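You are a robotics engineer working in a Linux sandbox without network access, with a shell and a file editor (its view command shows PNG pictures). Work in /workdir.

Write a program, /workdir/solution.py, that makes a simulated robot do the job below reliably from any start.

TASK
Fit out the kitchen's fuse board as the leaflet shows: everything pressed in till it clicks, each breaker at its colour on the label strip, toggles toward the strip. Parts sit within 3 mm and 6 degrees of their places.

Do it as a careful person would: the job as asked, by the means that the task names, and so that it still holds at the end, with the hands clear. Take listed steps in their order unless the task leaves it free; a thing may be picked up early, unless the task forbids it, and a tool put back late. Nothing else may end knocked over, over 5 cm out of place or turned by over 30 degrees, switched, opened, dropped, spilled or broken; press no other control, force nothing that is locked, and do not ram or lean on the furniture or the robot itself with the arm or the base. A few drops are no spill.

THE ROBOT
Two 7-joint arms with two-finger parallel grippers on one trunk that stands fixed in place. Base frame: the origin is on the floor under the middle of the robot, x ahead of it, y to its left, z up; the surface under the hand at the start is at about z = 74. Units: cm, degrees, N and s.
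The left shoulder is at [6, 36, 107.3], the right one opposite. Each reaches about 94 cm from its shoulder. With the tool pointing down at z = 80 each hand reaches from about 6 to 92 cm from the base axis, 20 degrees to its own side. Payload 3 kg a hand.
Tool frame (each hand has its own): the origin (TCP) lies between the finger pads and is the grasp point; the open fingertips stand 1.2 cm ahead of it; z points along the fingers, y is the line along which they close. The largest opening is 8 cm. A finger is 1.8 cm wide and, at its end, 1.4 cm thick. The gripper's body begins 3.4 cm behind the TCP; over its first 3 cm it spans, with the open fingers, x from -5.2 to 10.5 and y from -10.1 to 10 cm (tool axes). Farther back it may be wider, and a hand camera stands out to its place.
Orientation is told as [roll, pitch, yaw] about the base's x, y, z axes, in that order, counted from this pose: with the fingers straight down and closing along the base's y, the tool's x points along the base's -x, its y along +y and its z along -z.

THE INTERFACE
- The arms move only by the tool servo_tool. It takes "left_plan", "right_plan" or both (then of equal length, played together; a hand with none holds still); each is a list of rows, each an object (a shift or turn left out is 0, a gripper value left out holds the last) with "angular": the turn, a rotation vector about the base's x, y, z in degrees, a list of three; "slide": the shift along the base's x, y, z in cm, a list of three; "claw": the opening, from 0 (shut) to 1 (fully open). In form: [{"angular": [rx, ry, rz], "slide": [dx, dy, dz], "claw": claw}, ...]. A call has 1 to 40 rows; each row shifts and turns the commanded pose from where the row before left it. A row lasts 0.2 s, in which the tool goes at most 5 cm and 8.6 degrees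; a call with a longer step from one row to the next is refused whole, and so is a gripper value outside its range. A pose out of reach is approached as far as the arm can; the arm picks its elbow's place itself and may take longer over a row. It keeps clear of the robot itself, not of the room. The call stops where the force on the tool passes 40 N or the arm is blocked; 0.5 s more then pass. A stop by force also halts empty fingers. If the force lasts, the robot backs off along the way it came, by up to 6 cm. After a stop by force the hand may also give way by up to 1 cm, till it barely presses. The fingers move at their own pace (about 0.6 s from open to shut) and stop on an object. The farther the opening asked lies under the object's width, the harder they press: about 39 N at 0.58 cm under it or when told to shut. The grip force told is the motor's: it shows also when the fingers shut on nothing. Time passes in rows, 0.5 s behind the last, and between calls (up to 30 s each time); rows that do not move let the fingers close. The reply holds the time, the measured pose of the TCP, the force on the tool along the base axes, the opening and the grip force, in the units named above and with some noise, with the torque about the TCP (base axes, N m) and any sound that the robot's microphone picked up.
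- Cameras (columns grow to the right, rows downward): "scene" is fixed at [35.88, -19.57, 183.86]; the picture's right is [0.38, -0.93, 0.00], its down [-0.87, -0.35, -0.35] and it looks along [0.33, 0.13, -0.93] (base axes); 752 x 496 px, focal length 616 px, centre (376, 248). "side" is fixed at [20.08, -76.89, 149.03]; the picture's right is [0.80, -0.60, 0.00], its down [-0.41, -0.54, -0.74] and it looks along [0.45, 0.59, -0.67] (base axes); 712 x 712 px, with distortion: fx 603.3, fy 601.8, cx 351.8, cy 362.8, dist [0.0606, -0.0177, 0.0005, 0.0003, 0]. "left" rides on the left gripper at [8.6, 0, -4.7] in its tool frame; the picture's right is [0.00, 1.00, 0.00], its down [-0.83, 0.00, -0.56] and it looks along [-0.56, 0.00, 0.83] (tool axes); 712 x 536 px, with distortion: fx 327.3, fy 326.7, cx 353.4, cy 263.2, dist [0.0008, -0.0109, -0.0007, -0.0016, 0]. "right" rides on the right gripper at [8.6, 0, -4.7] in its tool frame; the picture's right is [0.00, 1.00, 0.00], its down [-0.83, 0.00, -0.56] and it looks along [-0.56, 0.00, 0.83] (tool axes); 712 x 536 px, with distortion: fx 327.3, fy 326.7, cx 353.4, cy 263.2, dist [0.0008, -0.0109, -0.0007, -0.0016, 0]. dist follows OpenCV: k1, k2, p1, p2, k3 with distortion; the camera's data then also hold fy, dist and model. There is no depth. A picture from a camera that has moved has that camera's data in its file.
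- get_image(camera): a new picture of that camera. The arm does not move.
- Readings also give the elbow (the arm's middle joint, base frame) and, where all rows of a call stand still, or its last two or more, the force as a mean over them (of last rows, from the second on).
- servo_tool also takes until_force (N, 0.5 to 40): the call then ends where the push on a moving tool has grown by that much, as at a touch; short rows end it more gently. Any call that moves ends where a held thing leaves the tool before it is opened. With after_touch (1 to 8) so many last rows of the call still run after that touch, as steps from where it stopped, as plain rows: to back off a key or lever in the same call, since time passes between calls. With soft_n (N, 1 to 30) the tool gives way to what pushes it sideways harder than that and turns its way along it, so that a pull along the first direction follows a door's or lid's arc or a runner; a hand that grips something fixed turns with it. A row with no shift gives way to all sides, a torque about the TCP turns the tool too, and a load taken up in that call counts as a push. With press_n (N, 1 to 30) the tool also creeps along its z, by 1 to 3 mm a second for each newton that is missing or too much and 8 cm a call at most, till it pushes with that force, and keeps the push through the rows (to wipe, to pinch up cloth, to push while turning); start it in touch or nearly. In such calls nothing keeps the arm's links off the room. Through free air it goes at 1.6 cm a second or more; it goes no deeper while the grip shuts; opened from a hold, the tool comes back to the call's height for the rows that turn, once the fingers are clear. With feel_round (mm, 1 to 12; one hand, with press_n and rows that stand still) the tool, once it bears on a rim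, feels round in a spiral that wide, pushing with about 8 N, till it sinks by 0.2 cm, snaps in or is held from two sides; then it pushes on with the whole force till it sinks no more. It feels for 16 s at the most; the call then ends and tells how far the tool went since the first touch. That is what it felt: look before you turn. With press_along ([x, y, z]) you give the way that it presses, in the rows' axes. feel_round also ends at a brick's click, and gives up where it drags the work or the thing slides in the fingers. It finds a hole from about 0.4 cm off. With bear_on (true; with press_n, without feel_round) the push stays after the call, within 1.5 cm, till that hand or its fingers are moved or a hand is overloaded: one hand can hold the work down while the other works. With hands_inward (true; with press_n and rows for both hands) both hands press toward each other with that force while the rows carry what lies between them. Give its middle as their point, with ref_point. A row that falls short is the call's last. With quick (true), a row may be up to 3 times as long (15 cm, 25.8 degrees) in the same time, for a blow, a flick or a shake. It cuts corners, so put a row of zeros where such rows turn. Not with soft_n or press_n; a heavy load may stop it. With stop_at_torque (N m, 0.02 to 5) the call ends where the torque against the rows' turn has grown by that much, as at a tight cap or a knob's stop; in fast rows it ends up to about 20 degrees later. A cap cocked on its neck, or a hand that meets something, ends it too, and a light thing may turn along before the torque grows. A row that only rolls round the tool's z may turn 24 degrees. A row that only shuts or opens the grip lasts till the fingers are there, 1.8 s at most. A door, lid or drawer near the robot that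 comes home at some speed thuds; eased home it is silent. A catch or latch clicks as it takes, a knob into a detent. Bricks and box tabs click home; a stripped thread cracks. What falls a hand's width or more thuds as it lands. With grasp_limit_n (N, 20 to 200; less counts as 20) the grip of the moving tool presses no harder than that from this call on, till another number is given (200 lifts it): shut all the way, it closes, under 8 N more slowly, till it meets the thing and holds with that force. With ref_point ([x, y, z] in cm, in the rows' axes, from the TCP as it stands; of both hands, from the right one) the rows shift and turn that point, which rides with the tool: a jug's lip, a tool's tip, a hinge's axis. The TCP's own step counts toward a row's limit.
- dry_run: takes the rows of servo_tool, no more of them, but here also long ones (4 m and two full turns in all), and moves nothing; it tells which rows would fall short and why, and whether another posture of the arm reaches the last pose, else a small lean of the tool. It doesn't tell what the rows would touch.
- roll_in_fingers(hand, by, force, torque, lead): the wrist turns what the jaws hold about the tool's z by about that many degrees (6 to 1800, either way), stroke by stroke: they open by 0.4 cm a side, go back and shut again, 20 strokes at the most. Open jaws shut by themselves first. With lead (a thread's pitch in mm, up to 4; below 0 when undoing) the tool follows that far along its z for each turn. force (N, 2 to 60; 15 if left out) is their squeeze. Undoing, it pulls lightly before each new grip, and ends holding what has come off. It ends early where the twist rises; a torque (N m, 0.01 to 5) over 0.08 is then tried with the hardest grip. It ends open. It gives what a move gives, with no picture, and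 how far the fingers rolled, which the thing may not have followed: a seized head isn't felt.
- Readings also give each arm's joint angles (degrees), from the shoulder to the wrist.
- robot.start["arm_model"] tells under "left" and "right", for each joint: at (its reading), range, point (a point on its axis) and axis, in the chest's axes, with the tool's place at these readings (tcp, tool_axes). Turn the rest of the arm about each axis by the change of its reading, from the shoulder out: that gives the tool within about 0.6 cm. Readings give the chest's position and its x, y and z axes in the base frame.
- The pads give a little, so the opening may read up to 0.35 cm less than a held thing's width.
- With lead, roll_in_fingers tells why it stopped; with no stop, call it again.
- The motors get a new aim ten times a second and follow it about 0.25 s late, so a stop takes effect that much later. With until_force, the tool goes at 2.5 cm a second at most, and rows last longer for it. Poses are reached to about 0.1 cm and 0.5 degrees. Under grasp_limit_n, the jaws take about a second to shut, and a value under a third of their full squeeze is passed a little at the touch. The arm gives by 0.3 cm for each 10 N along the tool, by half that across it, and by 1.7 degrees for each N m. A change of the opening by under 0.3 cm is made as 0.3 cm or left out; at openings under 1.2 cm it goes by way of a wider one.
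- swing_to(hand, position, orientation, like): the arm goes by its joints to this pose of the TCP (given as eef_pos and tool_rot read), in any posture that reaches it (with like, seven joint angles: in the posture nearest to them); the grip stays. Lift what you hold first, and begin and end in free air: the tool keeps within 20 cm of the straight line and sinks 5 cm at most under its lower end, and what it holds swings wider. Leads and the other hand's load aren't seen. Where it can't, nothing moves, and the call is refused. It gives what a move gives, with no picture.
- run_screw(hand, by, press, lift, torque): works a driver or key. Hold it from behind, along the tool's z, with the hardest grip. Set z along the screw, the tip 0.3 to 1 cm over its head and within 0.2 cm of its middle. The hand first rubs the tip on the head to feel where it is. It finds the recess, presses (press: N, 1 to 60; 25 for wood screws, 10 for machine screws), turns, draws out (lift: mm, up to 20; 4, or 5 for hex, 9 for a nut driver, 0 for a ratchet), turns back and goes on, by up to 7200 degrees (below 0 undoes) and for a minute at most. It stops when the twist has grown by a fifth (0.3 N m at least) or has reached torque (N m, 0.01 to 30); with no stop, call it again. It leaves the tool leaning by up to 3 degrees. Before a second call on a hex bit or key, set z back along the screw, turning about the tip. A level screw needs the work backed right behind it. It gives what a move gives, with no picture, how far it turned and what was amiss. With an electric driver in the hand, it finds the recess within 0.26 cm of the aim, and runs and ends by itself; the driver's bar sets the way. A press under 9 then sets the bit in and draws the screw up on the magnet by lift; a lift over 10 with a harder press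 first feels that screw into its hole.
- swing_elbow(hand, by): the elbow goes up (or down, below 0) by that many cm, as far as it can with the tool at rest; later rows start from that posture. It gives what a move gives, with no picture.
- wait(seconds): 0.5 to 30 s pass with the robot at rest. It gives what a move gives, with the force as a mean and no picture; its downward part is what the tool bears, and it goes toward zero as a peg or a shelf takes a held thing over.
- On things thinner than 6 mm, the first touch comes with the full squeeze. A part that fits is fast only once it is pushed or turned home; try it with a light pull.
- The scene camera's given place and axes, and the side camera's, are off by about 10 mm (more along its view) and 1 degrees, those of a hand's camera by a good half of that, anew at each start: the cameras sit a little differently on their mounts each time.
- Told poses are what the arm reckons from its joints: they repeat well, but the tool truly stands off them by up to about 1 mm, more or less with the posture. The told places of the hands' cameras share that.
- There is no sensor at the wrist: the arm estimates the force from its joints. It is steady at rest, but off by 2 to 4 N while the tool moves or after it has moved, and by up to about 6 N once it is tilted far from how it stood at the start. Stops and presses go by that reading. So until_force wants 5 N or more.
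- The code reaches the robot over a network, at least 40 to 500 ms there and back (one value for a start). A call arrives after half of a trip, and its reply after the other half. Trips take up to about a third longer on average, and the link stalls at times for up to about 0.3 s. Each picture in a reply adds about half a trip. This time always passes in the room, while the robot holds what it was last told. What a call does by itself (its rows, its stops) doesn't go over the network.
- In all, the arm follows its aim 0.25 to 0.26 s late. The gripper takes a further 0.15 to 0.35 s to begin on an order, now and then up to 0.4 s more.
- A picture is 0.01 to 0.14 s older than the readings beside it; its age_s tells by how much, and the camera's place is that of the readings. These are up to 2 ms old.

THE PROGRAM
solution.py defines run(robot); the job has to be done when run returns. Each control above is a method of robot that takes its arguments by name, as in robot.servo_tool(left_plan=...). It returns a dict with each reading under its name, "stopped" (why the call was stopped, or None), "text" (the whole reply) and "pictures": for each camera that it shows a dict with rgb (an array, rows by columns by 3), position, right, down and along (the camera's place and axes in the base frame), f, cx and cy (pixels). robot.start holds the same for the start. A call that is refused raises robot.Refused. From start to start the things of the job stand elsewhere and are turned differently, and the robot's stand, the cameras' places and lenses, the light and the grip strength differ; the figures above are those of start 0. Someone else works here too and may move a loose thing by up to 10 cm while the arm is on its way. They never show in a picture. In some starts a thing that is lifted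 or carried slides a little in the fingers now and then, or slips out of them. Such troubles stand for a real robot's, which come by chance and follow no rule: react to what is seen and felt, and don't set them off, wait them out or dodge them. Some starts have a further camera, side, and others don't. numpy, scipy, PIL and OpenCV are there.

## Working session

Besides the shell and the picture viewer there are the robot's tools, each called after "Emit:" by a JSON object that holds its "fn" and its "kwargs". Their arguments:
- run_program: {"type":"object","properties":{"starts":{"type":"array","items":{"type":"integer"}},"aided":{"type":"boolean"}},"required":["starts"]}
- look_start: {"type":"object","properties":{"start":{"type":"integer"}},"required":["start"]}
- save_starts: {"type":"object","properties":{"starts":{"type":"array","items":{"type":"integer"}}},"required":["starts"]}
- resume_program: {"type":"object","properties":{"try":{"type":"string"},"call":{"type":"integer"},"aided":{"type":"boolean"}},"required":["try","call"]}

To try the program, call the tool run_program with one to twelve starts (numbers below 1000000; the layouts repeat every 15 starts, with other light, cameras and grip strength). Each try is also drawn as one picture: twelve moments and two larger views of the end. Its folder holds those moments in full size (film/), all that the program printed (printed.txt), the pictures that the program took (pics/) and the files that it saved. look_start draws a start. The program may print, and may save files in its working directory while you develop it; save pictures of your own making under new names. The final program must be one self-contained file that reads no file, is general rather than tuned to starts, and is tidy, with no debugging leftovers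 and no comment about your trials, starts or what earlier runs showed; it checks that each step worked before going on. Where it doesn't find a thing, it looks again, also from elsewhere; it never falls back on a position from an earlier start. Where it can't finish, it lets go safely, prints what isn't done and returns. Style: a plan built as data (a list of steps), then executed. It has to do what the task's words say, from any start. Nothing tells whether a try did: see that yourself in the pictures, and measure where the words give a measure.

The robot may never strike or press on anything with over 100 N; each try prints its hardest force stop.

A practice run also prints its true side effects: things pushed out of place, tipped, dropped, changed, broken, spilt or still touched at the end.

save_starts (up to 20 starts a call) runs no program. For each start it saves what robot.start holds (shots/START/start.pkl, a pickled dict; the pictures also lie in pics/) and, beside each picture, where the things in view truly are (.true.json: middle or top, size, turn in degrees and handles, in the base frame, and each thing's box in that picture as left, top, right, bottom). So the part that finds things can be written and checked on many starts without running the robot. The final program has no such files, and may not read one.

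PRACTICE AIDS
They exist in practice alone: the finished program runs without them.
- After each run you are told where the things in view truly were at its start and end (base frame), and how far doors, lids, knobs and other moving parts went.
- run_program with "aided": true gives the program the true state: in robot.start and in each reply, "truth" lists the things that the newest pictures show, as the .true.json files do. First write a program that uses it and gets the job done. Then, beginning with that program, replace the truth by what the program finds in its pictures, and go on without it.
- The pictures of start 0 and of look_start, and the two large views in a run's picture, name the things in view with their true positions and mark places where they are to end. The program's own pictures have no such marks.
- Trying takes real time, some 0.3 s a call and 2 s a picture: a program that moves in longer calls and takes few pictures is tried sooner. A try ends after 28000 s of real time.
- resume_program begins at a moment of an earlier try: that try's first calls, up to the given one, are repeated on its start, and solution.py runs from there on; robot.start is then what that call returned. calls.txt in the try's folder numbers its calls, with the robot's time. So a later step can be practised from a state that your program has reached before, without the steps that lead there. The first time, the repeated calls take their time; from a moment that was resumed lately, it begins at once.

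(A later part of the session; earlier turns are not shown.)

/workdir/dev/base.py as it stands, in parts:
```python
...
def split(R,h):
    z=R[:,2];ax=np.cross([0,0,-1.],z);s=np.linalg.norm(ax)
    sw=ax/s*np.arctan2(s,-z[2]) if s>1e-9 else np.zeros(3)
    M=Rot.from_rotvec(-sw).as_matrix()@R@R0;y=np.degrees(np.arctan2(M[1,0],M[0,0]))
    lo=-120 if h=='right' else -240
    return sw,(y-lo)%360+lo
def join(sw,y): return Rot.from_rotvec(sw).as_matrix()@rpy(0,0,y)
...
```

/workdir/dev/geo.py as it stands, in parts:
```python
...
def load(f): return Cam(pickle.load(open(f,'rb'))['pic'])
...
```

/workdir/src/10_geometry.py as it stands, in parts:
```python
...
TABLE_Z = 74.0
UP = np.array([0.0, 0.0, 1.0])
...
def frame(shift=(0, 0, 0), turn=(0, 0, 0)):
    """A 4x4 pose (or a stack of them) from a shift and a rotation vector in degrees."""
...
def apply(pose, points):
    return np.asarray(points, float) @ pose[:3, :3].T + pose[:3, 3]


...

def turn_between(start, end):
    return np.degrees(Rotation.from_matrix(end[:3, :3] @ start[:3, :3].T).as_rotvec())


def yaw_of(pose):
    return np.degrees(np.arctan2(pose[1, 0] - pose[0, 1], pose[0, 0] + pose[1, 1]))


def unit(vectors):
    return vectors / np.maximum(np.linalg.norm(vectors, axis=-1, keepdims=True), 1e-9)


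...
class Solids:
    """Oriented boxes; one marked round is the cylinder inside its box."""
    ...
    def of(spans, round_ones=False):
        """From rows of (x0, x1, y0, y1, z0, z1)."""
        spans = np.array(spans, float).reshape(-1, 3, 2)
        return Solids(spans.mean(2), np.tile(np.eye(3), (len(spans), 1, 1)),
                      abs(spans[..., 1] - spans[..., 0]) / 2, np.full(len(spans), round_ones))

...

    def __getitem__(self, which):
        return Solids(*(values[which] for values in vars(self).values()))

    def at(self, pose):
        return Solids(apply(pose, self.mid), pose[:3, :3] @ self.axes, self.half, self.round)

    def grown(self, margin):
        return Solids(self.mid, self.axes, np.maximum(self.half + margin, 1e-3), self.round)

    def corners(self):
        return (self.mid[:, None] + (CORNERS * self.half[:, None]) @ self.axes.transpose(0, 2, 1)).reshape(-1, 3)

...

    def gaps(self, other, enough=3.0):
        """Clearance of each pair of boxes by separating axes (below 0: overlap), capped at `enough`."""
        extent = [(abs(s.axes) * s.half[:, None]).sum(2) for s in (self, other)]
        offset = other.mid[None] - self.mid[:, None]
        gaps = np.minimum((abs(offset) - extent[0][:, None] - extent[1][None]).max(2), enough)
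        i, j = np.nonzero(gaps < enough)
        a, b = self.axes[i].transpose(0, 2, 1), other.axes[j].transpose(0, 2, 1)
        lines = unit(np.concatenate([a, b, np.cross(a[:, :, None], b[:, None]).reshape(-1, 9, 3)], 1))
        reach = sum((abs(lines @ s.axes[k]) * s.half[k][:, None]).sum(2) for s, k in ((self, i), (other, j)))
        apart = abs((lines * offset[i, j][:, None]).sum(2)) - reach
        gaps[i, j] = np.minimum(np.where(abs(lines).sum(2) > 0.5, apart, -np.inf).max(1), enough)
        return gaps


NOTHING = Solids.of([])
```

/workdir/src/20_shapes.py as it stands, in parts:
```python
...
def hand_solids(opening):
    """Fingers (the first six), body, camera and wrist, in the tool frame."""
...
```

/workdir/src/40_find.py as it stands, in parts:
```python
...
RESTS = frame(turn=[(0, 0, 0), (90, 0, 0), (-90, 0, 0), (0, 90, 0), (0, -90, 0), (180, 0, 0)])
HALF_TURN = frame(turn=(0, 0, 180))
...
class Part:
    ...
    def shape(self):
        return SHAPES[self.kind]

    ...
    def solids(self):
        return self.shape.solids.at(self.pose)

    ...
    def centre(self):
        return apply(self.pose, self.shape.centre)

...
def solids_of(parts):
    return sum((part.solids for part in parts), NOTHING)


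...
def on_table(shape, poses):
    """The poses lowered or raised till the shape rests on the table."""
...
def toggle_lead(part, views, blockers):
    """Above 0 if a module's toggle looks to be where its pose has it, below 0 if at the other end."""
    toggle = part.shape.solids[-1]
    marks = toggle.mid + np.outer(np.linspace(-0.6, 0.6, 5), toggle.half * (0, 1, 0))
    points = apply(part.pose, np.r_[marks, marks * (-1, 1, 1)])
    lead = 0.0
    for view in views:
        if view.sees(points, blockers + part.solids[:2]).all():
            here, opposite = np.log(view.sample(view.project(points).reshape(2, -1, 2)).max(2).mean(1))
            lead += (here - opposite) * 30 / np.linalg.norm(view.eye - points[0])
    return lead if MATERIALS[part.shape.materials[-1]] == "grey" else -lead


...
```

```bash
cd /workdir; python3 - <<'E'
import re
p='src/10_geometry.py';s=open(p).read()
s=s.replace('''    def at(self, pose):
        return Solids(apply(pose, self.mid), pose[:3, :3] @ self.axes, self.half, self.round)
''','''    def at(self, poses):
        """The solids at a pose, or a copy of them at each of a stack of poses."""
        poses = poses.reshape(-1, 1, 4, 4)
        turns = poses[..., :3, :3]
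        mid = (turns @ self.mid[..., None])[..., 0] + poses[..., :3, 3]
        return Solids(mid.reshape(-1, 3), (turns @ self.axes).reshape(-1, 3, 3),
                      np.tile(self.half, (len(poses), 1)), np.tile(self.round, len(poses)))
''')
s=s.replace('''    def __getitem__(self, which):''','''    def __len__(self):
        return len(self.mid)

    def __getitem__(self, which):''')
s=s.replace('''def turn_between(''','''def raised(pose, height):
    return frame(height * UP) @ pose


def turn_between(''')
s=s.replace('''    def gaps(self, other, enough=3.0):
        """Clearance of each pair of boxes by separating axes (below 0: overlap), capped at `enough`."""
        extent = [(abs(s.axes) * s.half[:, None]).sum(2) for s in (self, other)]
        offset = other.mid[None] - self.mid[:, None]
        gaps = np.minimum((abs(offset) - extent[0][:, None] - extent[1][None]).max(2), enough)
        i, j = np.nonzero(gaps < enough)
''','''    def gaps(self, other, enough):
        """Each box's clearance from the other boxes by separating axes (below 0: overlap), at most `enough`."""
        extent = [(abs(s.axes) * s.half[:, None]).sum(2) for s in (self, other)]
        offset = other.mid[None] - self.mid[:, None]
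        i, j = np.nonzero((abs(offset) < extent[0][:, None] + extent[1][None] + enough).all(2))
''')
s=s.replace('''        gaps[i, j] = np.minimum(np.where(abs(lines).sum(2) > 0.5, apart, -np.inf).max(1), enough)
''','''        gaps = np.full(len(self), float(enough))
        np.minimum.at(gaps, i, np.where(abs(lines).sum(2) > 0.5, apart, -np.inf).max(1))
''')
open(p,'w').write(s)
p='src/40_find.py';s=open(p).read()
s=s.replace("reshape(2, -1, 2)).max(2).mean(1))","reshape(2, -1, 2)).min(2).mean(1) + 0.03)")
open(p,'w').write(s)
E
cat > src/50_arm.py <<'E'

# -------------------------------------------------------------------- arms

DOWN = np.diag([-1.0, 1.0, -1.0, 1.0])
FULL_OPENING = 8.0
FULL_STRETCH = 71.8  # from the shoulder to the middle of the wrist
FOREARM = Solids.of([(-3.5, 19, -11.5, 11.5, -5, 5)])


class Trouble(Exception):
    """A step did not go as it should."""


def tool_at(position, heading=0.0, lean=(0, 0, 0)):
    """The tool pointing down, turned to a heading and then leant by a level rotation vector."""
    return frame(position, lean) @ frame(turn=np.multiply.outer(heading, UP)) @ DOWN


class Arm:
    """What one arm can reach, and its moves."""

    def __init__(self, robot, side):
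        self.robot, self.side, self.state = robot, side, robot.start
        self.shoulder = np.add(robot.start["chest position"], robot.start["arm_model"][side]["point"][0])
        self.outward = np.sign(self.shoulder[1])
        self.rest = tool_at(self.shoulder + (34, 27 * self.outward, -4))
        self.clicked = False

    def reading(self, name):
        return self.state[f"{self.side}_{name}"]

    @property
    def pose(self):
        turn = Rotation.from_euler("xyz", self.reading("tool_rot"), degrees=True).as_rotvec(degrees=True)
        return frame(self.reading("eef_pos"), turn) @ DOWN

    def wrist(self, tools):
        """The wrist's middle as seen from the shoulder, and the axis that it bends about."""
        along = tools[..., :3, 2]
        flange = tools[..., :3, 3] - 20.7 * along - self.shoulder
        hinge = unit(np.cross(along, flange))
        return flange - 8.8 * np.cross(hinge, along), hinge

    def stretch(self, tools):
        return np.linalg.norm(self.wrist(tools)[0], axis=-1)

    def forearm(self, tools):
        wrist, hinge = self.wrist(tools)
        poses = frame(self.shoulder + wrist)
        poses[..., :3, :3] = np.stack([-unit(wrist), hinge, np.cross(hinge, unit(wrist))], -1)
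        return FOREARM.at(poses)

    def bearing(self, tools):
        """The tools' lean, their heading on the turn that the last joint allows, and that joint's twist."""
        along, place = tools[..., :3, 2], tools[..., :3, 3] - self.shoulder
        lean = unit(np.cross(along, UP)) * np.degrees(np.arccos(np.clip(-along[..., 2:], -1, 1)))
        level = frame(turn=-lean) @ tools @ DOWN
        heading = np.degrees(np.arctan2(level[..., 1, 0], level[..., 0, 0]))
        azimuth = np.degrees(np.arctan2(place[..., 1], place[..., 0]))
        twist = (self.outward * (azimuth - heading) + 135) % 360 - 180
        return lean, azimuth - self.outward * (twist + 45), twist

    def strain(self, tools):
        """How awkward each tool pose is for this arm; inf if out of its reach."""
        lean, _, twist = self.bearing(tools)
        tilt, stretch = np.degrees(np.arccos(np.clip(-tools[..., 2, 2], -1, 1))), self.stretch(tools)
        strain = (tilt / 30) ** 2 + (np.maximum(stretch - 69, 0) / 1.5) ** 2 + (twist / 160) ** 6
        return np.where((tilt < 62) & (stretch < FULL_STRETCH) & (abs(twist) < 158), strain, np.inf)

    def drawn_in(self, tools, stretch):
        """The tool poses, shifted toward the shoulder where they would stretch the arm farther than this."""
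        for _ in range(6):
            excess = np.maximum(self.stretch(tools) - stretch, 0)[..., None]
            tools = frame(excess * unit((self.shoulder - tools[..., :3, 3]) * (1, 1, 0))) @ tools
        return tools

    def path(self, *waypoints):
        """Poses about a row apart through the waypoints, turning the way that the wrist can."""
        poses = [waypoints[0][None]]
        for ends in map(np.array, zip(waypoints, waypoints[1:])):
            lean, heading, _ = self.bearing(ends)
            start, end = np.c_[ends[:, :3, 3], heading, lean]
            count = max(np.linalg.norm((end - start)[:3]) / 3.5, np.linalg.norm((end - start)[3:]) / 7)
            steps = np.linspace(start, end, int(count) + 2)[1:]
            poses.append(self.drawn_in(tool_at(steps[:, :3], steps[:, 3], steps[:, 4:]), max(70.5, *self.stretch(ends))))
        return np.concatenate(poses)

    def can_follow(self, *waypoints):
        """Asks the robot whether the tool can go on from where it is through the waypoints."""
        poses = self.path(self.pose, *waypoints)
        poses = poses[np.linspace(0, len(poses) - 1, min(len(poses), 40)).round().astype(int)]
        rows = [{"slide": (b[:3, 3] - a[:3, 3]).tolist(), "angular": turn_between(a, b).tolist()}
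                for a, b in zip(poses, poses[1:])]
        try:
            return "fall short" not in self.robot.dry_run(**{f"{self.side}_plan": rows})["text"]
        except self.robot.Refused:
            return False

    def play(self, rows, **options):
        """Runs the rows; returns why they were stopped, or None."""
        for first in range(0, len(rows), 40):
            self.state = self.robot.servo_tool(**{f"{self.side}_plan": rows[first:first + 40]}, **options)
            self.clicked |= "snap" in self.state["text"]
            if self.state["stopped"]:
                break
        if "left the tool" in (self.state["stopped"] or ""):
            raise Trouble("the part left the fingers")
        return self.state["stopped"]

    def follow(self, poses, stride=4.5, **options):
        rows = []
        for a, b in zip(poses, poses[1:]):
            slide, turn = b[:3, 3] - a[:3, 3], turn_between(a, b)
            count = int(max(np.linalg.norm(slide) / stride, np.linalg.norm(turn) / 8)) + 1
            rows += [{"slide": (slide / count).tolist(), "angular": (turn / count).tolist()}] * count
        return self.play(rows + [{}], **options)

    def go(self, *waypoints, within=0.4, **options):
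        """Moves through the waypoints, and on till the tool is this near the last."""
        for remaining in (waypoints, waypoints[-1:], waypoints[-1:]):
            if self.follow(self.path(self.pose, *remaining), **options):
                raise Trouble("the hand met something on its way")
            miss = np.linalg.norm(self.pose[:3, 3] - waypoints[-1][:3, 3])
            miss = max(miss, np.linalg.norm(turn_between(self.pose, waypoints[-1])) / 6)
            if miss < within:
                return
        if miss > within + 0.3:
            raise Trouble("the arm did not get there")

    def lower(self, tool):
        """Goes slowly down to a pose till it touches something; returns whether it did."""
        return bool(self.follow(np.array([self.pose, tool]), stride=0.25, until_force=6))

    def open(self, opening):
        """Sets the fingers this far apart; 0 grips."""
        self.play([{"claw": min(opening / FULL_OPENING, 1.0)}, {}, {}])
E
cat > src/60_grasp.py <<'E'

# --------------------------------------------------------- choosing a grip

TABLE = Solids.of([(0, 200, -200, 200, TABLE_Z - 5, TABLE_Z)])
HAND_MARGINS = np.array([0.0] * 6 + [0.3] * 4)[:, None]
EXTRA_MOVE = 6.0


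def grips_on(axis, span):
    """Tool poses that close along one axis of a box from all round it, the fingertips just inside its far faces."""
    box, closing = Solids.of(span), np.eye(3)[axis]
    start = np.eye(4)
    start[:3, 1:3] = np.c_[closing, UP if axis < 2 else (0, 1, 0)]
    start[:3, 0] = np.cross(start[:3, 1], start[:3, 2])
    tools = frame(turn=np.outer(np.arange(0, 360, 15), closing))[:, None] @ start @ np.array([np.eye(4), HALF_TURN])
    across, along = tools[..., :3, 0], tools[..., :3, 2]
    depth = box.half - 1.2 * abs(along) - 0.9 * abs(across)
    tools[..., :3, 3] = box.mid + np.sign(along) * depth * (abs(along) > 0.45)
    return tools.reshape(-1, 4, 4)


def handles_of(kind):
    """Where the pads can bear on a part, as rows of closing axis, box and how much less it is liked."""
    if kind == "grommet":
        return [(1, (-1.3, 1.3, -1.49, 1.49, 0.87, 1.45), 0.5), (1, (-0.9, 0.9, -1.49, 1.49, 0.3, 1.45), 0)]
    if kind.endswith("bar"):
        return ([(1, (-1.3, 1.3, -3.5, 3.5, 0.3, 1.9), 0), (1, (-0.5, 0.5, -3.5, 3.5, 0.3, 1.9), 1),
                 (2, (-0.5, 0.5, -1.3, 1.3, 0, 2.33), 2)]
                + [(0, (-0.7, 0.7, y - 1.3, y + 1.3, 0.3, 1.9), 0.5 + abs(y)) for y in (-2.5, 0, 2.5)])
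    side = SHAPES[kind].solids.half[0, 1]
    inner = (0.2 - side, side - 0.2)
    return ([(0, (-2.25, 2.25, -1.7, 1.1, 4.8, 6.6), 0), (0, (-2.25, 2.25, *inner, 4.8, 6.6), 0.5),
             (1, (-1.3, 1.3, -side, side, 3.4, 6.6), 0.3), (2, (-0.4, 1.6, *inner, 0.4, 6.6), 2)]
            + [(1, (x - 1.3, x + 1.3, -side, side, 0.4, 3.4), 2) for x in (-2.3, 2.3)]
            + [(2, (x - 1.0, x + 1.0, *inner, 0, 4.62), 3) for x in (-3.4, 3.4)])


class Grips:
    """The ways to hold one kind of part: tool poses in its frame, for each turn that leaves it looking the same."""

    def __init__(self, kind):
        turns = frame(turn=np.outer(np.arange(0, 360, 15 if kind == "grommet" else 360), UP))
        found = []
        for axis, span, cost in handles_of(kind):
            width = span[2 * axis + 1] - span[2 * axis]
            opening = min(width + 1.6, FULL_OPENING)
            hand = hand_solids(opening).grown(HAND_MARGINS)
            found += [(tool, width, opening, cost, hand + hand_solids(width)[:6]) for tool in grips_on(axis, span)
                      if hand.at(tool).gaps(SHAPES[kind].solids, 1).min() > 0.1]
        tools, self.widths, self.openings, self.costs, hands = zip(*found)
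        self.tools = turns[:, None] @ np.array(tools)
        self.hands = sum(map(Solids.at, hands, tools), NOTHING).at(turns)
        self.hand_rows = np.arange(len(self.hands)).reshape(len(turns), len(tools), -1)


GRIPS = {kind: Grips(kind) for kind in SHAPES}


@dataclass
class Move:
    """One arm takes a part by a grip and brings it to a goal, which is its seat or a stop on the table."""
    arm: Arm
    part: Part
    choice: int
    grip: np.ndarray
    goal: np.ndarray
    seats: bool
    cost: float

    @property
    def width(self):
        return GRIPS[self.part.kind].widths[self.choice]

    @property
    def opening(self):
        return GRIPS[self.part.kind].openings[self.choice]


class Planner:
    """Chooses the next move among the things as they stand."""

    def __init__(self, arms, table, ground, fixed, parts, barred):
        self.arms, self.table, self.ground, self.fixed, self.parts, self.barred = arms, table, ground, fixed, parts, barred

    def obstacles(self, *without):
        return self.fixed + solids_of(part for part in self.parts if part not in without)

    def crowding(self, solids, obstacles):
        gaps = solids.gaps(obstacles, 0.9)
        return np.where((gaps < 0.15) | (solids.gaps(self.ground, 0.1) < 0.08), np.inf, (0.9 - gaps) ** 2)

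    def ease(self, kind, pose, obstacles):
        """The cost of holding a part at a pose, by arm, turn and grip."""
        grips = GRIPS[kind]
        tools = pose @ grips.tools
        costs = np.array([arm.strain(tools) for arm in self.arms]) + np.divide(grips.costs, 2)
        live = np.isfinite(costs).any(0)
        rows = grips.hand_rows[live]
        costs[:, live] += self.crowding(grips.hands[rows.ravel()].at(pose), obstacles).reshape(rows.shape).sum(1)
        for arm, arm_costs in zip(self.arms, costs):
            live = np.isfinite(arm_costs)
            arm_costs[live] += self.crowding(arm.forearm(tools[live]), obstacles)
        for side, barred_kind, choice in self.barred:
            if barred_kind == kind:
                costs[[arm.side == side for arm in self.arms], :, choice] = np.inf
        return costs

    def spots(self, part, obstacles, arm_sets, avoid=None):
        """Roomy places on the table within easy reach of one arm of each set, and what each costs."""
        points, margin = self.table[0][::3, ::3].reshape(-1, 3), self.table[1][::3, ::3].ravel()
        points, margin = points[margin > 4], margin[margin > 4]
        room = Solids.of([(0, 0, 0, 0, 0, 5)]).at(frame(points)).gaps(obstacles, 9)
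        costs = (9 - room) ** 2 / 16 + np.maximum(9 - margin, 0) ** 2 / 8 + np.linalg.norm(points - part.centre, axis=1) / 25
        if avoid is not None:
            costs += np.maximum(20 - np.linalg.norm(points - avoid, axis=1), 0)
        reach = [np.min([np.hypot(*(points - arm.shoulder).T[:2]) for arm in arms], 0) for arms in arm_sets if arms]
        merit, chosen = costs + (np.maximum(np.array(reach) - 76, 0) ** 2).sum(0) / 12, []
        for _ in range(10):
            chosen.append(merit.argmin())
            merit[np.linalg.norm(points - points[chosen[-1]], axis=1) < 4] = np.inf
        return points[chosen], costs[chosen]

    def stops(self, part, obstacles, spots, lying):
        """Poses in which the part can be set down at these spots, with the cost of doing so by arm, turn and grip."""
        rests = RESTS[[0] + lying * {"grommet": [3], "bar": [3, 4], "module": [1, 2]}[part.kind.split()[-1]]]
        stops = []
        for point, cost in zip(*spots):
            turned = frame(turn=np.outer(np.arange(0, 360, 30), UP))[:, None] @ rests
            poses = turned.reshape(-1, 4, 4)[:1 if part.kind == "grommet" and not lying else None].copy()
            poses[:, :3, 3] = point - poses[:, :3, :3] @ part.shape.centre
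            stops += [(pose, self.ease(part.kind, pose, obstacles) + cost / 2) for pose in on_table(part.shape, poses)
                      if part.shape.solids.at(pose).gaps(obstacles, 1).min() >= 1]
        return stops

    def able(self, costs):
        return [arm for arm, arm_costs in zip(self.arms, costs) if np.isfinite(arm_costs).any()]

    def cheapest(self, part, taking, goals, seat=None):
        """The best move, given the cost of taking the part and pairs of (pose, cost of leaving it there)."""
        totals = np.array([costs.min(1) for _, costs in goals]) + taking.min(1)
        goal, arm, choice = np.unravel_index(totals.argmin(), totals.shape)
        pose, leaving = goals[goal]
        here, there = (GRIPS[part.kind].tools[costs[arm, :, choice].argmin(), choice] for costs in (taking, leaving))
        return Move(self.arms[arm], part, choice, here, pose @ there @ np.linalg.inv(here), pose is seat, totals.min())

    def clear_away(self, blocker, place):
        """The move that takes a part out of the way of a place."""
        obstacles = self.obstacles(blocker)
        taking = self.ease(blocker.kind, blocker.pose, obstacles)
        spots = self.spots(blocker, obstacles, [self.able(taking) or self.arms], place)
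        nowhere = [(blocker.pose, taking + np.inf)]
        return self.cheapest(blocker, taking, nowhere + self.stops(blocker, obstacles, spots, not blocker.standing))

    def next_move(self, part, seat):
        """The first move of the easiest way to seat a part: direct, by way of stops, or with a neighbour moved first."""
        obstacles = self.obstacles(part)
        taking, seating = self.ease(part.kind, part.pose, obstacles), 1.5 * self.ease(part.kind, seat, obstacles)
        goals = [(seat, seating)]
        best = self.cheapest(part, taking, goals, seat)
        if best.cost < 2 * EXTRA_MOVE:
            return best
        freely = self.ease(part.kind, part.pose, self.fixed)
        spots = self.spots(part, obstacles, [self.able(freely) or self.arms, self.able(seating)])
        stops = self.stops(part, obstacles, spots, not part.standing)
        for _ in range(3):
            onward = np.min([costs.min(1) for _, costs in goals], 0)
            goals[1:] = [(pose, costs + (costs.min(1) + onward).min() + EXTRA_MOVE) for pose, costs in stops]
        best = self.cheapest(part, taking, goals, seat)
        others = sorted((p for p in self.parts if p is not part), key=lambda p: np.linalg.norm(p.centre - part.centre))[:6]
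        for count in (1, 2, 3):
            for blockers in itertools.combinations(others, count):
                if self.cheapest(part, freely, goals).cost + 2 * count * EXTRA_MOVE >= best.cost:
                    return best
                taking = self.ease(part.kind, part.pose, self.obstacles(part, *blockers))
                cost = self.cheapest(part, taking, goals).cost + 2 * count * EXTRA_MOVE
                if cost < best.cost:
                    first = min((self.clear_away(blocker, part.centre) for blocker in blockers), key=lambda move: move.cost)
                    if np.isfinite(first.cost):
                        best, best.cost = first, cost
        return best
E
cat > dev/t_plan.py <<'E'
t0=__import__('time').time()
exec(open('/workdir/dev/lib.py').read())
print('import',time.time()-t0,{k:g.tools.shape[:2] for k,g in GRIPS.items()})
F=pickle.load(open('/workdir/dev/found.pk','rb'));C=pickle.load(open('/workdir/dev/cal.pk','rb'))
class Rb: start=pickle.load(open('/workdir/shots/0/start.pkl','rb'))
arms=[Arm(Rb,'left'),Arm(Rb,'right')]
ORDER='red black purple blue orange green white black purple purple orange green white'.split()
def steps():
    o=[('grommet',frame((HOLE_X,y,.8))) for y in (10,0,-10)]+[(c+' bar',frame((RIB_X,y,FLOOR))) for c,y in (('green',10),('blue',0),('blue',-10))]
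    y=14.4
    for c in ORDER:
        w=MODULE_UNITS[c]*PITCH;o.append((c+' module',frame((RAIL_X,y-w/2,1.75))));y-=w
    return o
for s in map(int,sys.argv[1:]):
    P,leaf,table=F[s];B=C[s][0];leaf=Solids(**leaf);t=time.time()
    parts=[Part(k,p@HALF_TURN if abs(yaw_of(p))>90 else p) for k,p in P];fitted=[];out=[]
    for k,seat in steps():
        seat=B@seat
        for it in range(6):
            bs=BOARD.solids.at(B)
            pl=Planner(arms,table,TABLE+bs[:1],bs[1:]+leaf.grown(.7)+solids_of(fitted),parts,[])
            m=min((pl.next_move(p,seat) for p in parts if p.kind==k),key=lambda m:m.cost)
            T0,T1=m.part.pose@m.grip,m.goal@m.grip
            tl=lambda T:'%d/%d/%.1f'%(round(np.linalg.norm(m.arm.bearing(T)[0])),m.arm.bearing(T)[1],m.arm.stretch(T))
            if not m.seats or m.cost>6: out.append('  %s: %s %s(%.0f,%.0f) w%.1f %s -> %s %s c%.1f'%(k,m.arm.side[0],m.part.kind,*m.part.pose[:2,3],m.width,tl(T0),'seat' if m.seats else m.goal[:2,3].round(),tl(T1),m.cost))
            if not np.isfinite(m.cost): parts.remove(m.part);break
            m.part.pose=m.goal
            if m.seats: parts.remove(m.part);fitted.append(m.part);break
    print(s,'t %.1f'%(time.time()-t));print('\n'.join(out))
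E
cd dev; python3 t_plan.py 30 32
```

```text
import 1.542863368988037 {'red module': (1, 146), 'black module': (1, 146), 'purple module': (1, 184), 'blue module': (1, 184), 'orange module': (1, 184), 'green module': (1, 184), 'white module': (1, 184), 'green bar': (1, 228), 'blue bar': (1, 228), 'grommet': (24, 96)}
30 t 16.9
  grommet: l grommet(75,25) w3.0 15/-60/59.2 -> [59. -9.] 15/-30/57.6 c11.2
  green bar: l green bar(94,-38) w7.0 51/-186/119.2 -> seat 0/-180/91.6 cinf
  blue bar: l blue bar(82,25) w1.4 0/-110/69.3 -> [59. -9.] 0/-90/62.1 c10.6
  blue bar: l orange module(76,11) w4.5 0/-61/66.1 -> [77. 29.] 0/-60/63.6 c32.4
  blue bar: l blue bar(88,12) w1.4 30/-62/70.7 -> [59. -9.] 30/0/54.7 c20.4
  orange module: l orange module(77,29) w4.5 0/-60/63.6 -> [62. 15.] 0/-90/51.9 c8.7
  green module: l green module(77,19) w4.5 0/-92/64.7 -> [68.  9.] 0/-89/59.7 c8.5
  white module: l white module(64,29) w4.5 0/-52/50.2 -> [62. 15.] 0/-90/51.9 c8.5
32 t 11.8
  grommet: l grommet(80,28) w3.0 15/-68/64.8 -> [ 60. -17.] 15/-15/63.3 c11.1
  green bar: l green bar(91,-40) w7.0 90/87/117.8 -> seat 0/-179/91.6 cinf
  blue bar: l orange module(74,14) w4.5 0/-53/63.3 -> [75. 33.] 0/-60/60.3 c24.5
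  blue bar: l blue bar(82,14) w1.4 0/86/70.8 -> [ 60. -17.] 0/-90/67.1 c12.5
  blue bar: l blue bar(94,22) w7.0 45/-142/96.1 -> seat 0/-179/101.6 cinf
  orange module: l orange module(75,33) w4.5 0/-60/60.3 -> [63. 15.] 0/-90/52.0 c8.8
  green module: l green module(79,21) w4.5 0/-91/66.0 -> [69.  9.] 0/-90/59.8 c8.6
```

```bash
cd /workdir/dev; cat > t_why.py <<'E'
src=open('t_plan.py').read().split('for s in map')[0];exec(src)
for s in map(int,sys.argv[1:]):
    P,leaf,table=F[s];B=C[s][0];leaf=Solids(**leaf);bs=BOARD.solids.at(B)
    parts=[Part(k,p@HALF_TURN if abs(yaw_of(p))>90 else p) for k,p in P]
    pl=Planner(arms,table,TABLE+bs[:1],bs[1:]+leaf.grown(.7),parts,[])
    for p in parts:
        if np.isfinite(pl.ease(p.kind,p.pose,pl.fixed)).any(): continue
        g=GRIPS[p.kind];T=(p.pose@g.tools)
        a=arms[int(p.centre[1]<-10)];st=a.stretch(T);tilt=np.degrees(np.arccos(-T[...,2,2]));ok=(tilt<62)
        print(s,p.kind,p.pose[:2,3],'yaw %.0f'%yaw_of(p.pose),'min stretch %.1f'%st[ok].min(),'leaf',leaf.corners()[[0,2],:2].round().ravel())
        idx=np.argwhere(ok&(st<72.3)&(abs(a.bearing(T)[2])<170))
        for i,j in idx[:14]:
            h=g.hands[g.hand_rows[i,j]].at(p.pose)+a.forearm(T[i,j])
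            print('   w%.1f tilt %.0f twist %.0f st %.1f'%(g.widths[j],tilt[i,j],a.bearing(T[i,j])[2],st[i,j]),{n:(int(x.argmin()),round(x.min(),1)) for n,o in (('ground',pl.ground),('board',bs[1:]),('leaf',leaf.grown(.7))) for x in [h.gaps(o,1)] if x.min()<.15})
E
python3 t_why.py $(seq 30 43)
```

```text
import 0.9376025199890137 {'red module': (1, 146), 'black module': (1, 146), 'purple module': (1, 184), 'blue module': (1, 184), 'orange module': (1, 184), 'green module': (1, 184), 'white module': (1, 184), 'green bar': (1, 228), 'blue bar': (1, 228), 'grommet': (24, 96)}
30 green bar [ 94.434 -38.209] yaw -9 min stretch 70.5 leaf [ 97. -31.  95.   9.]
   w7.0 tilt 60 twist -52 st 71.8 {'ground': (8, np.float64(-5.6)), 'board': (16, np.float64(-6.1))}
   w7.0 tilt 60 twist 128 st 71.8 {'ground': (16, np.float64(-5.2)), 'board': (16, np.float64(-6.1))}
   w7.0 tilt 45 twist -52 st 71.3 {'ground': (8, np.float64(-2.7)), 'board': (16, np.float64(-0.3))}
   w7.0 tilt 45 twist 128 st 71.3 {'board': (16, np.float64(-0.3))}
   w7.0 tilt 60 twist -53 st 71.1 {'ground': (8, np.float64(-5.6)), 'board': (16, np.float64(-6.1))}
   w7.0 tilt 60 twist 127 st 71.1 {'ground': (16, np.float64(-5.2)), 'board': (16, np.float64(-6.1))}
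   w7.0 tilt 45 twist -53 st 70.5 {'ground': (8, np.float64(-2.7)), 'board': (16, np.float64(-0.6))}
   w7.0 tilt 45 twist 127 st 70.5 {'board': (16, np.float64(-0.6))}
   w7.0 tilt 30 twist -53 st 72.0 {'ground': (8, np.float64(0.1)), 'board': (8, np.float64(-0.1))}
   w7.0 tilt 30 twist 127 st 72.0 {}
31 orange module [84.883  2.022] yaw -3 min stretch 66.8 leaf [ 91. -32.  97.   8.]
   w1.7 tilt 45 twist -66 st 68.2 {'board': (0, np.float64(-0.6))}
   w1.7 tilt 45 twist 114 st 68.2 {'board': (1, np.float64(-0.6))}
   w1.7 tilt 30 twist -66 st 69.9 {'board': (0, np.float64(-0.6))}
   w1.7 tilt 30 twist 114 st 69.9 {'board': (1, np.float64(-0.6))}
   w1.7 tilt 60 twist -66 st 66.8 {'ground': (8, np.float64(-5.5)), 'board': (6, np.float64(-2.8))}
   w1.7 tilt 60 twist 114 st 66.8 {'ground': (16, np.float64(-3.5)), 'board': (6, np.float64(-2.8))}
31 green bar [ 88.802 -43.088] yaw 17 min stretch 65.6 leaf [ 91. -32.  97.   8.]
   w7.0 tilt 60 twist -23 st 66.3 {'ground': (8, np.float64(-5.6)), 'board': (6, np.float64(-0.2))}
   w7.0 tilt 60 twist 157 st 66.3 {'ground': (16, np.float64(-3.5)), 'board': (6, np.float64(-0.2))}
   w7.0 tilt 45 twist -23 st 66.5 {'ground': (8, np.float64(-2.7)), 'board': (6, np.float64(-0.2))}
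   w7.0 tilt 45 twist 157 st 66.5 {'board': (6, np.float64(-0.2))}
   w7.0 tilt 30 twist -23 st 68.0 {'board': (6, np.float64(-0.2))}
   w7.0 tilt 30 twist 157 st 68.0 {'board': (6, np.float64(-0.2))}
   w7.0 tilt 15 twist -23 st 70.9 {'board': (6, np.float64(0.0))}
   w7.0 tilt 15 twist 157 st 70.9 {'board': (6, np.float64(0.0))}
   w7.0 tilt 60 twist -23 st 65.6 {'ground': (8, np.float64(-5.6)), 'board': (6, np.float64(0.0))}
   w7.0 tilt 60 twist 157 st 65.6 {'ground': (16, np.float64(-3.4)), 'board': (6, np.float64(0.0))}
   w7.0 tilt 45 twist -23 st 65.8 {'ground': (8, np.float64(-2.7)), 'board': (6, np.float64(0.0))}
   w7.0 tilt 45 twist 157 st 65.8 {'board': (6, np.float64(0.0))}
   w7.0 tilt 30 twist -23 st 67.2 {'board': (6, np.float64(0.0))}
   w7.0 tilt 30 twist 157 st 67.2 {'board': (6, np.float64(0.0))}
32 green bar [ 90.864 -39.869] yaw -24 min stretch 67.3 leaf [ 89. -29. 101.  10.]
   w7.0 tilt 60 twist -67 st 68.0 {'ground': (8, np.float64(-5.6)), 'board': (16, np.float64(-4.9)), 'leaf': (6, np.float64(-1.6))}
   w7.0 tilt 60 twist 113 st 68.0 {'ground': (16, np.float64(-3.6)), 'board': (16, np.float64(-4.9)), 'leaf': (6, np.float64(-1.6))}
   w7.0 tilt 45 twist -67 st 68.2 {'ground': (8, np.float64(-2.7)), 'board': (8, np.float64(-2.3)), 'leaf': (6, np.float64(-1.5))}
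   w7.0 tilt 45 twist 113 st 68.2 {'ground': (16, np.float64(-0.4)), 'board': (16, np.float64(-1.8)), 'leaf': (6, np.float64(-1.5))}
   w7.0 tilt 30 twist -67 st 69.7 {'ground': (8, np.float64(-1.2)), 'board': (8, np.float64(-1.8)), 'leaf': (7, np.float64(-1.6))}
   w7.0 tilt 30 twist 113 st 69.7 {'leaf': (7, np.float64(-1.6))}
   w7.0 tilt 60 twist -67 st 67.3 {'ground': (8, np.float64(-5.6)), 'board': (16, np.float64(-5.0)), 'leaf': (6, np.float64(-1.6))}
   w7.0 tilt 60 twist 113 st 67.3 {'ground': (16, np.float64(-3.5)), 'board': (16, np.float64(-5.0)), 'leaf': (6, np.float64(-1.6))}
   w7.0 tilt 45 twist -67 st 67.5 {'ground': (8, np.float64(-2.7)), 'board': (8, np.float64(-2.6)), 'leaf': (6, np.float64(-1.5))}
   w7.0 tilt 45 twist 113 st 67.5 {'ground': (16, np.float64(-0.4)), 'board': (16, np.float64(-1.7)), 'leaf': (6, np.float64(-1.5))}
   w7.0 tilt 30 twist -67 st 69.0 {'ground': (8, np.float64(-1.2)), 'board': (8, np.float64(-2.1)), 'leaf': (7, np.float64(-1.5))}
   w7.0 tilt 30 twist 113 st 69.0 {'leaf': (7, np.float64(-1.5))}
32 blue bar [93.673 22.098] yaw 37 min stretch 71.6 leaf [ 89. -29. 101.  10.]
   w1.4 tilt 60 twist 1 st 71.6 {'ground': (8, np.float64(-5.6))}
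   w1.4 tilt 45 twist 1 st 72.1 {'ground': (8, np.float64(-2.7))}
34 green bar [ 88.421 -39.955] yaw 18 min stretch 65.0 leaf [ 90. -28.  89.  12.]
   w7.0 tilt 60 twist -24 st 65.7 {'ground': (8, np.float64(-5.6)), 'board': (6, np.float64(-2.9))}
   w7.0 tilt 60 twist 156 st 65.7 {'ground': (16, np.float64(-3.5)), 'board': (6, np.float64(-2.9))}
   w7.0 tilt 45 twist -24 st 65.9 {'ground': (8, np.float64(-2.7)), 'board': (6, np.float64(-1.8))}
   w7.0 tilt 45 twist 156 st 65.9 {'board': (6, np.float64(-1.8))}
   w7.0 tilt 30 twist -24 st 67.4 {'board': (6, np.float64(-0.8))}
   w7.0 tilt 30 twist 156 st 67.4 {'board': (6, np.float64(-0.8))}
   w7.0 tilt 15 twist -24 st 70.3 {'board': (5, np.float64(-0.2))}
   w7.0 tilt 15 twist 156 st 70.3 {'board': (4, np.float64(-0.2))}
   w7.0 tilt 60 twist -24 st 65.0 {'ground': (8, np.float64(-5.6)), 'board': (6, np.float64(-2.8))}
   w7.0 tilt 60 twist 156 st 65.0 {'ground': (16, np.float64(-3.4)), 'board': (6, np.float64(-2.8))}
   w7.0 tilt 45 twist -24 st 65.2 {'ground': (8, np.float64(-2.7)), 'board': (6, np.float64(-1.8))}
   w7.0 tilt 45 twist 156 st 65.2 {'board': (6, np.float64(-1.8))}
   w7.0 tilt 30 twist -24 st 66.6 {'board': (6, np.float64(-0.8))}
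   w7.0 tilt 30 twist 156 st 66.6 {'board': (6, np.float64(-0.8))}
35 green bar [ 89.108 -33.206] yaw 13 min stretch 65.6 leaf [ 96. -41.  92.  -1.]
   w7.0 tilt 60 twist -34 st 66.7 {'ground': (8, np.float64(-5.6)), 'board': (16, np.float64(-5.4))}
   w7.0 tilt 60 twist 146 st 66.7 {'ground': (16, np.float64(-5.0)), 'board': (16, np.float64(-5.4))}
   w7.0 tilt 45 twist -34 st 66.3 {'ground': (8, np.float64(-2.7)), 'board': (6, np.float64(-1.8))}
   w7.0 tilt 45 twist 146 st 66.3 {'ground': (8, np.float64(-0.3)), 'board': (6, np.float64(-1.8))}
   w7.0 tilt 30 twist -34 st 67.7 {'ground': (8, np.float64(-0.5)), 'board': (8, np.float64(-1.4))}
   w7.0 tilt 30 twist 146 st 67.7 {'board': (8, np.float64(-0.9))}
   w7.0 tilt 15 twist -34 st 70.8 {'board': (8, np.float64(-0.5))}
   w7.0 tilt 15 twist 146 st 70.8 {'board': (4, np.float64(-0.0))}
   w7.0 tilt 60 twist -34 st 66.0 {'ground': (8, np.float64(-5.6)), 'board': (16, np.float64(-4.7))}
   w7.0 tilt 60 twist 146 st 66.0 {'ground': (16, np.float64(-5.0)), 'board': (16, np.float64(-4.7))}
   w7.0 tilt 45 twist -34 st 65.6 {'ground': (8, np.float64(-2.7)), 'board': (6, np.float64(-1.8))}
   w7.0 tilt 45 twist 146 st 65.6 {'ground': (8, np.float64(-0.3)), 'board': (6, np.float64(-1.8))}
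   w7.0 tilt 30 twist -34 st 66.9 {'ground': (8, np.float64(-0.3)), 'board': (8, np.float64(-1.2))}
   w7.0 tilt 30 twist 146 st 66.9 {'board': (2, np.float64(-0.9))}
35 blue bar [91.117 11.306] yaw 20 min stretch 71.5 leaf [ 96. -41.  92.  -1.]
   w7.0 tilt 60 twist -81 st 72.0 {'ground': (8, np.float64(-5.6)), 'board': (7, np.float64(-1.2))}
   w7.0 tilt 60 twist 99 st 72.0 {'ground': (16, np.float64(-2.2)), 'board': (7, np.float64(-1.2))}
   w7.0 tilt 60 twist -82 st 71.5 {'ground': (8, np.float64(-5.6)), 'board': (7, np.float64(-1.6))}
   w7.0 tilt 60 twist 98 st 71.5 {'ground': (16, np.float64(-2.1)), 'board': (7, np.float64(-1.6))}
   w7.0 tilt 45 twist -82 st 72.0 {'ground': (8, np.float64(-2.7))}
   w7.0 tilt 45 twist 98 st 72.0 {}
36 green bar [ 87.283 -42.347] yaw -9 min stretch 64.0 leaf [ 91. -37.  94.   4.]
   w7.0 tilt 60 twist -50 st 65.6 {'ground': (8, np.float64(-5.6)), 'board': (16, np.float64(-3.3))}
   w7.0 tilt 60 twist 130 st 65.6 {'ground': (16, np.float64(-4.9)), 'board': (16, np.float64(-3.3))}
   w7.0 tilt 45 twist -50 st 64.8 {'ground': (8, np.float64(-2.7)), 'board': (6, np.float64(-1.8))}
   w7.0 tilt 45 twist 130 st 64.8 {'board': (6, np.float64(-1.8))}
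   w7.0 tilt 30 twist -50 st 66.0 {'board': (6, np.float64(-0.8))}
   w7.0 tilt 30 twist 130 st 66.0 {'board': (6, np.float64(-0.8))}
   w7.0 tilt 15 twist -50 st 69.1 {'board': (6, np.float64(0.0))}
   w7.0 tilt 15 twist 130 st 69.1 {'board': (6, np.float64(0.0))}
   w7.0 tilt 60 twist -50 st 64.9 {'ground': (8, np.float64(-5.6)), 'board': (16, np.float64(-3.4))}
   w7.0 tilt 60 twist 130 st 64.9 {'ground': (16, np.float64(-4.9)), 'board': (16, np.float64(-3.4))}
   w7.0 tilt 45 twist -50 st 64.0 {'ground': (8, np.float64(-2.7)), 'board': (6, np.float64(-1.8))}
   w7.0 tilt 45 twist 130 st 64.0 {'board': (6, np.float64(-1.8))}
   w7.0 tilt 30 twist -50 st 65.2 {'board': (6, np.float64(-0.8))}
   w7.0 tilt 30 twist 130 st 65.2 {'board': (6, np.float64(-0.8))}
38 blue bar [82.098  6.742] yaw 12 min stretch 64.5 leaf [ 89. -29.  89.  11.]
   w7.0 tilt 60 twist -78 st 65.1 {'ground': (8, np.float64(-5.6)), 'board': (6, np.float64(-2.9))}
   w7.0 tilt 60 twist 102 st 65.1 {'ground': (16, np.float64(-2.1)), 'board': (6, np.float64(-2.9))}
   w7.0 tilt 45 twist -78 st 65.5 {'ground': (8, np.float64(-2.7)), 'board': (6, np.float64(-1.8))}
   w7.0 tilt 45 twist 102 st 65.5 {'board': (6, np.float64(-1.8))}
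   w7.0 tilt 30 twist -78 st 67.0 {'board': (6, np.float64(-0.8))}
   w7.0 tilt 30 twist 102 st 67.0 {'board': (6, np.float64(-0.8))}
   w7.0 tilt 15 twist -78 st 69.8 {'board': (4, np.float64(-0.1))}
   w7.0 tilt 15 twist 102 st 69.8 {'board': (5, np.float64(-0.1))}
   w7.0 tilt 60 twist -78 st 64.5 {'ground': (8, np.float64(-5.6)), 'board': (6, np.float64(-2.9))}
   w7.0 tilt 60 twist 102 st 64.5 {'ground': (16, np.float64(-2.1)), 'board': (6, np.float64(-2.9))}
   w7.0 tilt 45 twist -78 st 64.9 {'ground': (8, np.float64(-2.7)), 'board': (6, np.float64(-1.8))}
   w7.0 tilt 45 twist 102 st 64.9 {'board': (6, np.float64(-1.8))}
   w7.0 tilt 30 twist -78 st 66.4 {'board': (6, np.float64(-0.8))}
   w7.0 tilt 30 twist 102 st 66.4 {'board': (6, np.float64(-0.8))}
41 blue bar [85.975  6.124] yaw -7 min stretch 67.7 leaf [ 90. -26.  93.  14.]
   w7.0 tilt 60 twist -59 st 68.6 {'ground': (8, np.float64(-5.6)), 'board': (6, np.float64(-2.9))}
   w7.0 tilt 60 twist 121 st 68.6 {'ground': (16, np.float64(-4.8)), 'board': (6, np.float64(-2.9))}
   w7.0 tilt 45 twist -59 st 68.4 {'ground': (8, np.float64(-2.7)), 'board': (6, np.float64(-1.8))}
   w7.0 tilt 45 twist 121 st 68.4 {'board': (6, np.float64(-1.8))}
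   w7.0 tilt 30 twist -59 st 69.9 {'board': (6, np.float64(-0.8))}
   w7.0 tilt 30 twist 121 st 69.9 {'board': (6, np.float64(-0.8))}
   w7.0 tilt 60 twist -59 st 67.9 {'ground': (8, np.float64(-5.6)), 'board': (6, np.float64(-2.9))}
   w7.0 tilt 60 twist 121 st 67.9 {'ground': (16, np.float64(-4.7)), 'board': (6, np.float64(-2.9))}
   w7.0 tilt 45 twist -59 st 67.7 {'ground': (8, np.float64(-2.7)), 'board': (6, np.float64(-1.8))}
   w7.0 tilt 45 twist 121 st 67.7 {'board': (6, np.float64(-1.8))}
   w7.0 tilt 30 twist -59 st 69.1 {'board': (6, np.float64(-0.8))}
   w7.0 tilt 30 twist 121 st 69.1 {'board': (6, np.float64(-0.8))}
42 green bar [ 86.622 -38.638] yaw -8 min stretch 63.2 leaf [ 91. -43.  95.  -3.]
   w7.0 tilt 60 twist -51 st 64.7 {'ground': (8, np.float64(-5.6)), 'board': (16, np.float64(-4.0))}
   w7.0 tilt 60 twist 129 st 64.7 {'ground': (16, np.float64(-5.2)), 'board': (16, np.float64(-4.0))}
   w7.0 tilt 45 twist -51 st 63.9 {'ground': (8, np.float64(-2.7)), 'board': (6, np.float64(-1.8))}
   w7.0 tilt 45 twist 129 st 63.9 {'ground': (0, np.float64(0.0)), 'board': (6, np.float64(-1.8))}
   w7.0 tilt 30 twist -51 st 65.2 {'board': (6, np.float64(-0.8))}
   w7.0 tilt 30 twist 129 st 65.2 {'board': (6, np.float64(-0.8))}
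   w7.0 tilt 15 twist -51 st 68.3 {'board': (15, np.float64(-0.4))}
   w7.0 tilt 15 twist 129 st 68.3 {'board': (14, np.float64(-0.4)), 'leaf': (8, np.float64(-1.0))}
   w7.0 tilt 60 twist -51 st 64.0 {'ground': (8, np.float64(-5.6)), 'board': (16, np.float64(-3.3))}
   w7.0 tilt 60 twist 129 st 64.0 {'ground': (16, np.float64(-5.2)), 'board': (16, np.float64(-3.3))}
   w7.0 tilt 45 twist -51 st 63.2 {'ground': (8, np.float64(-2.7)), 'board': (6, np.float64(-1.8))}
   w7.0 tilt 45 twist 129 st 63.2 {'ground': (0, np.float64(-0.5)), 'board': (6, np.float64(-1.8))}
   w7.0 tilt 30 twist -51 st 64.4 {'ground': (1, np.float64(-0.4)), 'board': (3, np.float64(-1.2))}
   w7.0 tilt 30 twist 129 st 64.4 {'ground': (0, np.float64(-0.4)), 'board': (2, np.float64(-1.2))}
43 green bar [ 85.767 -32.001] yaw -19 min stretch 62.6 leaf [ 92. -40.  95.   1.]
   w7.0 tilt 60 twist -67 st 63.3 {'ground': (8, np.float64(-5.6)), 'board': (6, np.float64(-2.9))}
   w7.0 tilt 60 twist 113 st 63.3 {'ground': (16, np.float64(-3.2)), 'board': (6, np.float64(-2.9))}
   w7.0 tilt 45 twist -67 st 63.4 {'ground': (8, np.float64(-2.7)), 'board': (6, np.float64(-1.8))}
   w7.0 tilt 45 twist 113 st 63.4 {'board': (6, np.float64(-1.8))}
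   w7.0 tilt 30 twist -67 st 64.9 {'board': (6, np.float64(-0.8))}
   w7.0 tilt 30 twist 113 st 64.9 {'board': (6, np.float64(-0.8))}
   w7.0 tilt 15 twist -67 st 67.8 {'board': (6, np.float64(0.0))}
   w7.0 tilt 15 twist 113 st 67.8 {'board': (6, np.float64(0.0))}
   w7.0 tilt 60 twist -67 st 62.6 {'ground': (8, np.float64(-5.6)), 'board': (6, np.float64(-2.9))}
   w7.0 tilt 60 twist 113 st 62.6 {'ground': (16, np.float64(-3.1)), 'board': (6, np.float64(-2.9))}
   w7.0 tilt 45 twist -67 st 62.7 {'ground': (8, np.float64(-2.7)), 'board': (6, np.float64(-1.8))}
   w7.0 tilt 45 twist 113 st 62.7 {'ground': (16, np.float64(0.1)), 'board': (6, np.float64(-1.8))}
   w7.0 tilt 30 twist -67 st 64.1 {'board': (6, np.float64(-0.8))}
   w7.0 tilt 30 twist 113 st 64.1 {'board': (6, np.float64(-0.8))}
43 blue bar [90.376 16.319] yaw -14 min stretch 68.8 leaf [ 92. -40.  95.   1.]
   w7.0 tilt 60 twist -45 st 70.3 {'ground': (8, np.float64(-5.6)), 'board': (6, np.float64(-2.9))}
   w7.0 tilt 60 twist 135 st 70.3 {'ground': (16, np.float64(-2.0)), 'board': (6, np.float64(-2.9))}
   w7.0 tilt 45 twist -45 st 69.5 {'ground': (8, np.float64(-2.7)), 'board': (6, np.float64(-1.8))}
   w7.0 tilt 45 twist 135 st 69.5 {'board': (6, np.float64(-1.8))}
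   w7.0 tilt 30 twist -45 st 70.9 {'board': (6, np.float64(-0.8))}
   w7.0 tilt 30 twist 135 st 70.9 {'board': (6, np.float64(-0.8))}
   w7.0 tilt 60 twist -45 st 69.6 {'ground': (8, np.float64(-5.6)), 'board': (6, np.float64(-2.9))}
   w7.0 tilt 60 twist 135 st 69.6 {'ground': (16, np.float64(-2.0)), 'board': (6, np.float64(-2.9))}
   w7.0 tilt 45 twist -45 st 68.8 {'ground': (8, np.float64(-2.7)), 'board': (6, np.float64(-1.8))}
   w7.0 tilt 45 twist 135 st 68.8 {'board': (6, np.float64(-1.8))}
   w7.0 tilt 30 twist -45 st 70.1 {'board': (6, np.float64(-0.8))}
   w7.0 tilt 30 twist 135 st 70.1 {'board': (6, np.float64(-0.8))}/workdir/dev/t_why.py:9: RuntimeWarning: invalid value encountered in arccos
  a=arms[int(p.centre[1]<-10)];st=a.stretch(T);tilt=np.degrees(np.arccos(-T[...,2,2]));ok=(tilt<62)
```

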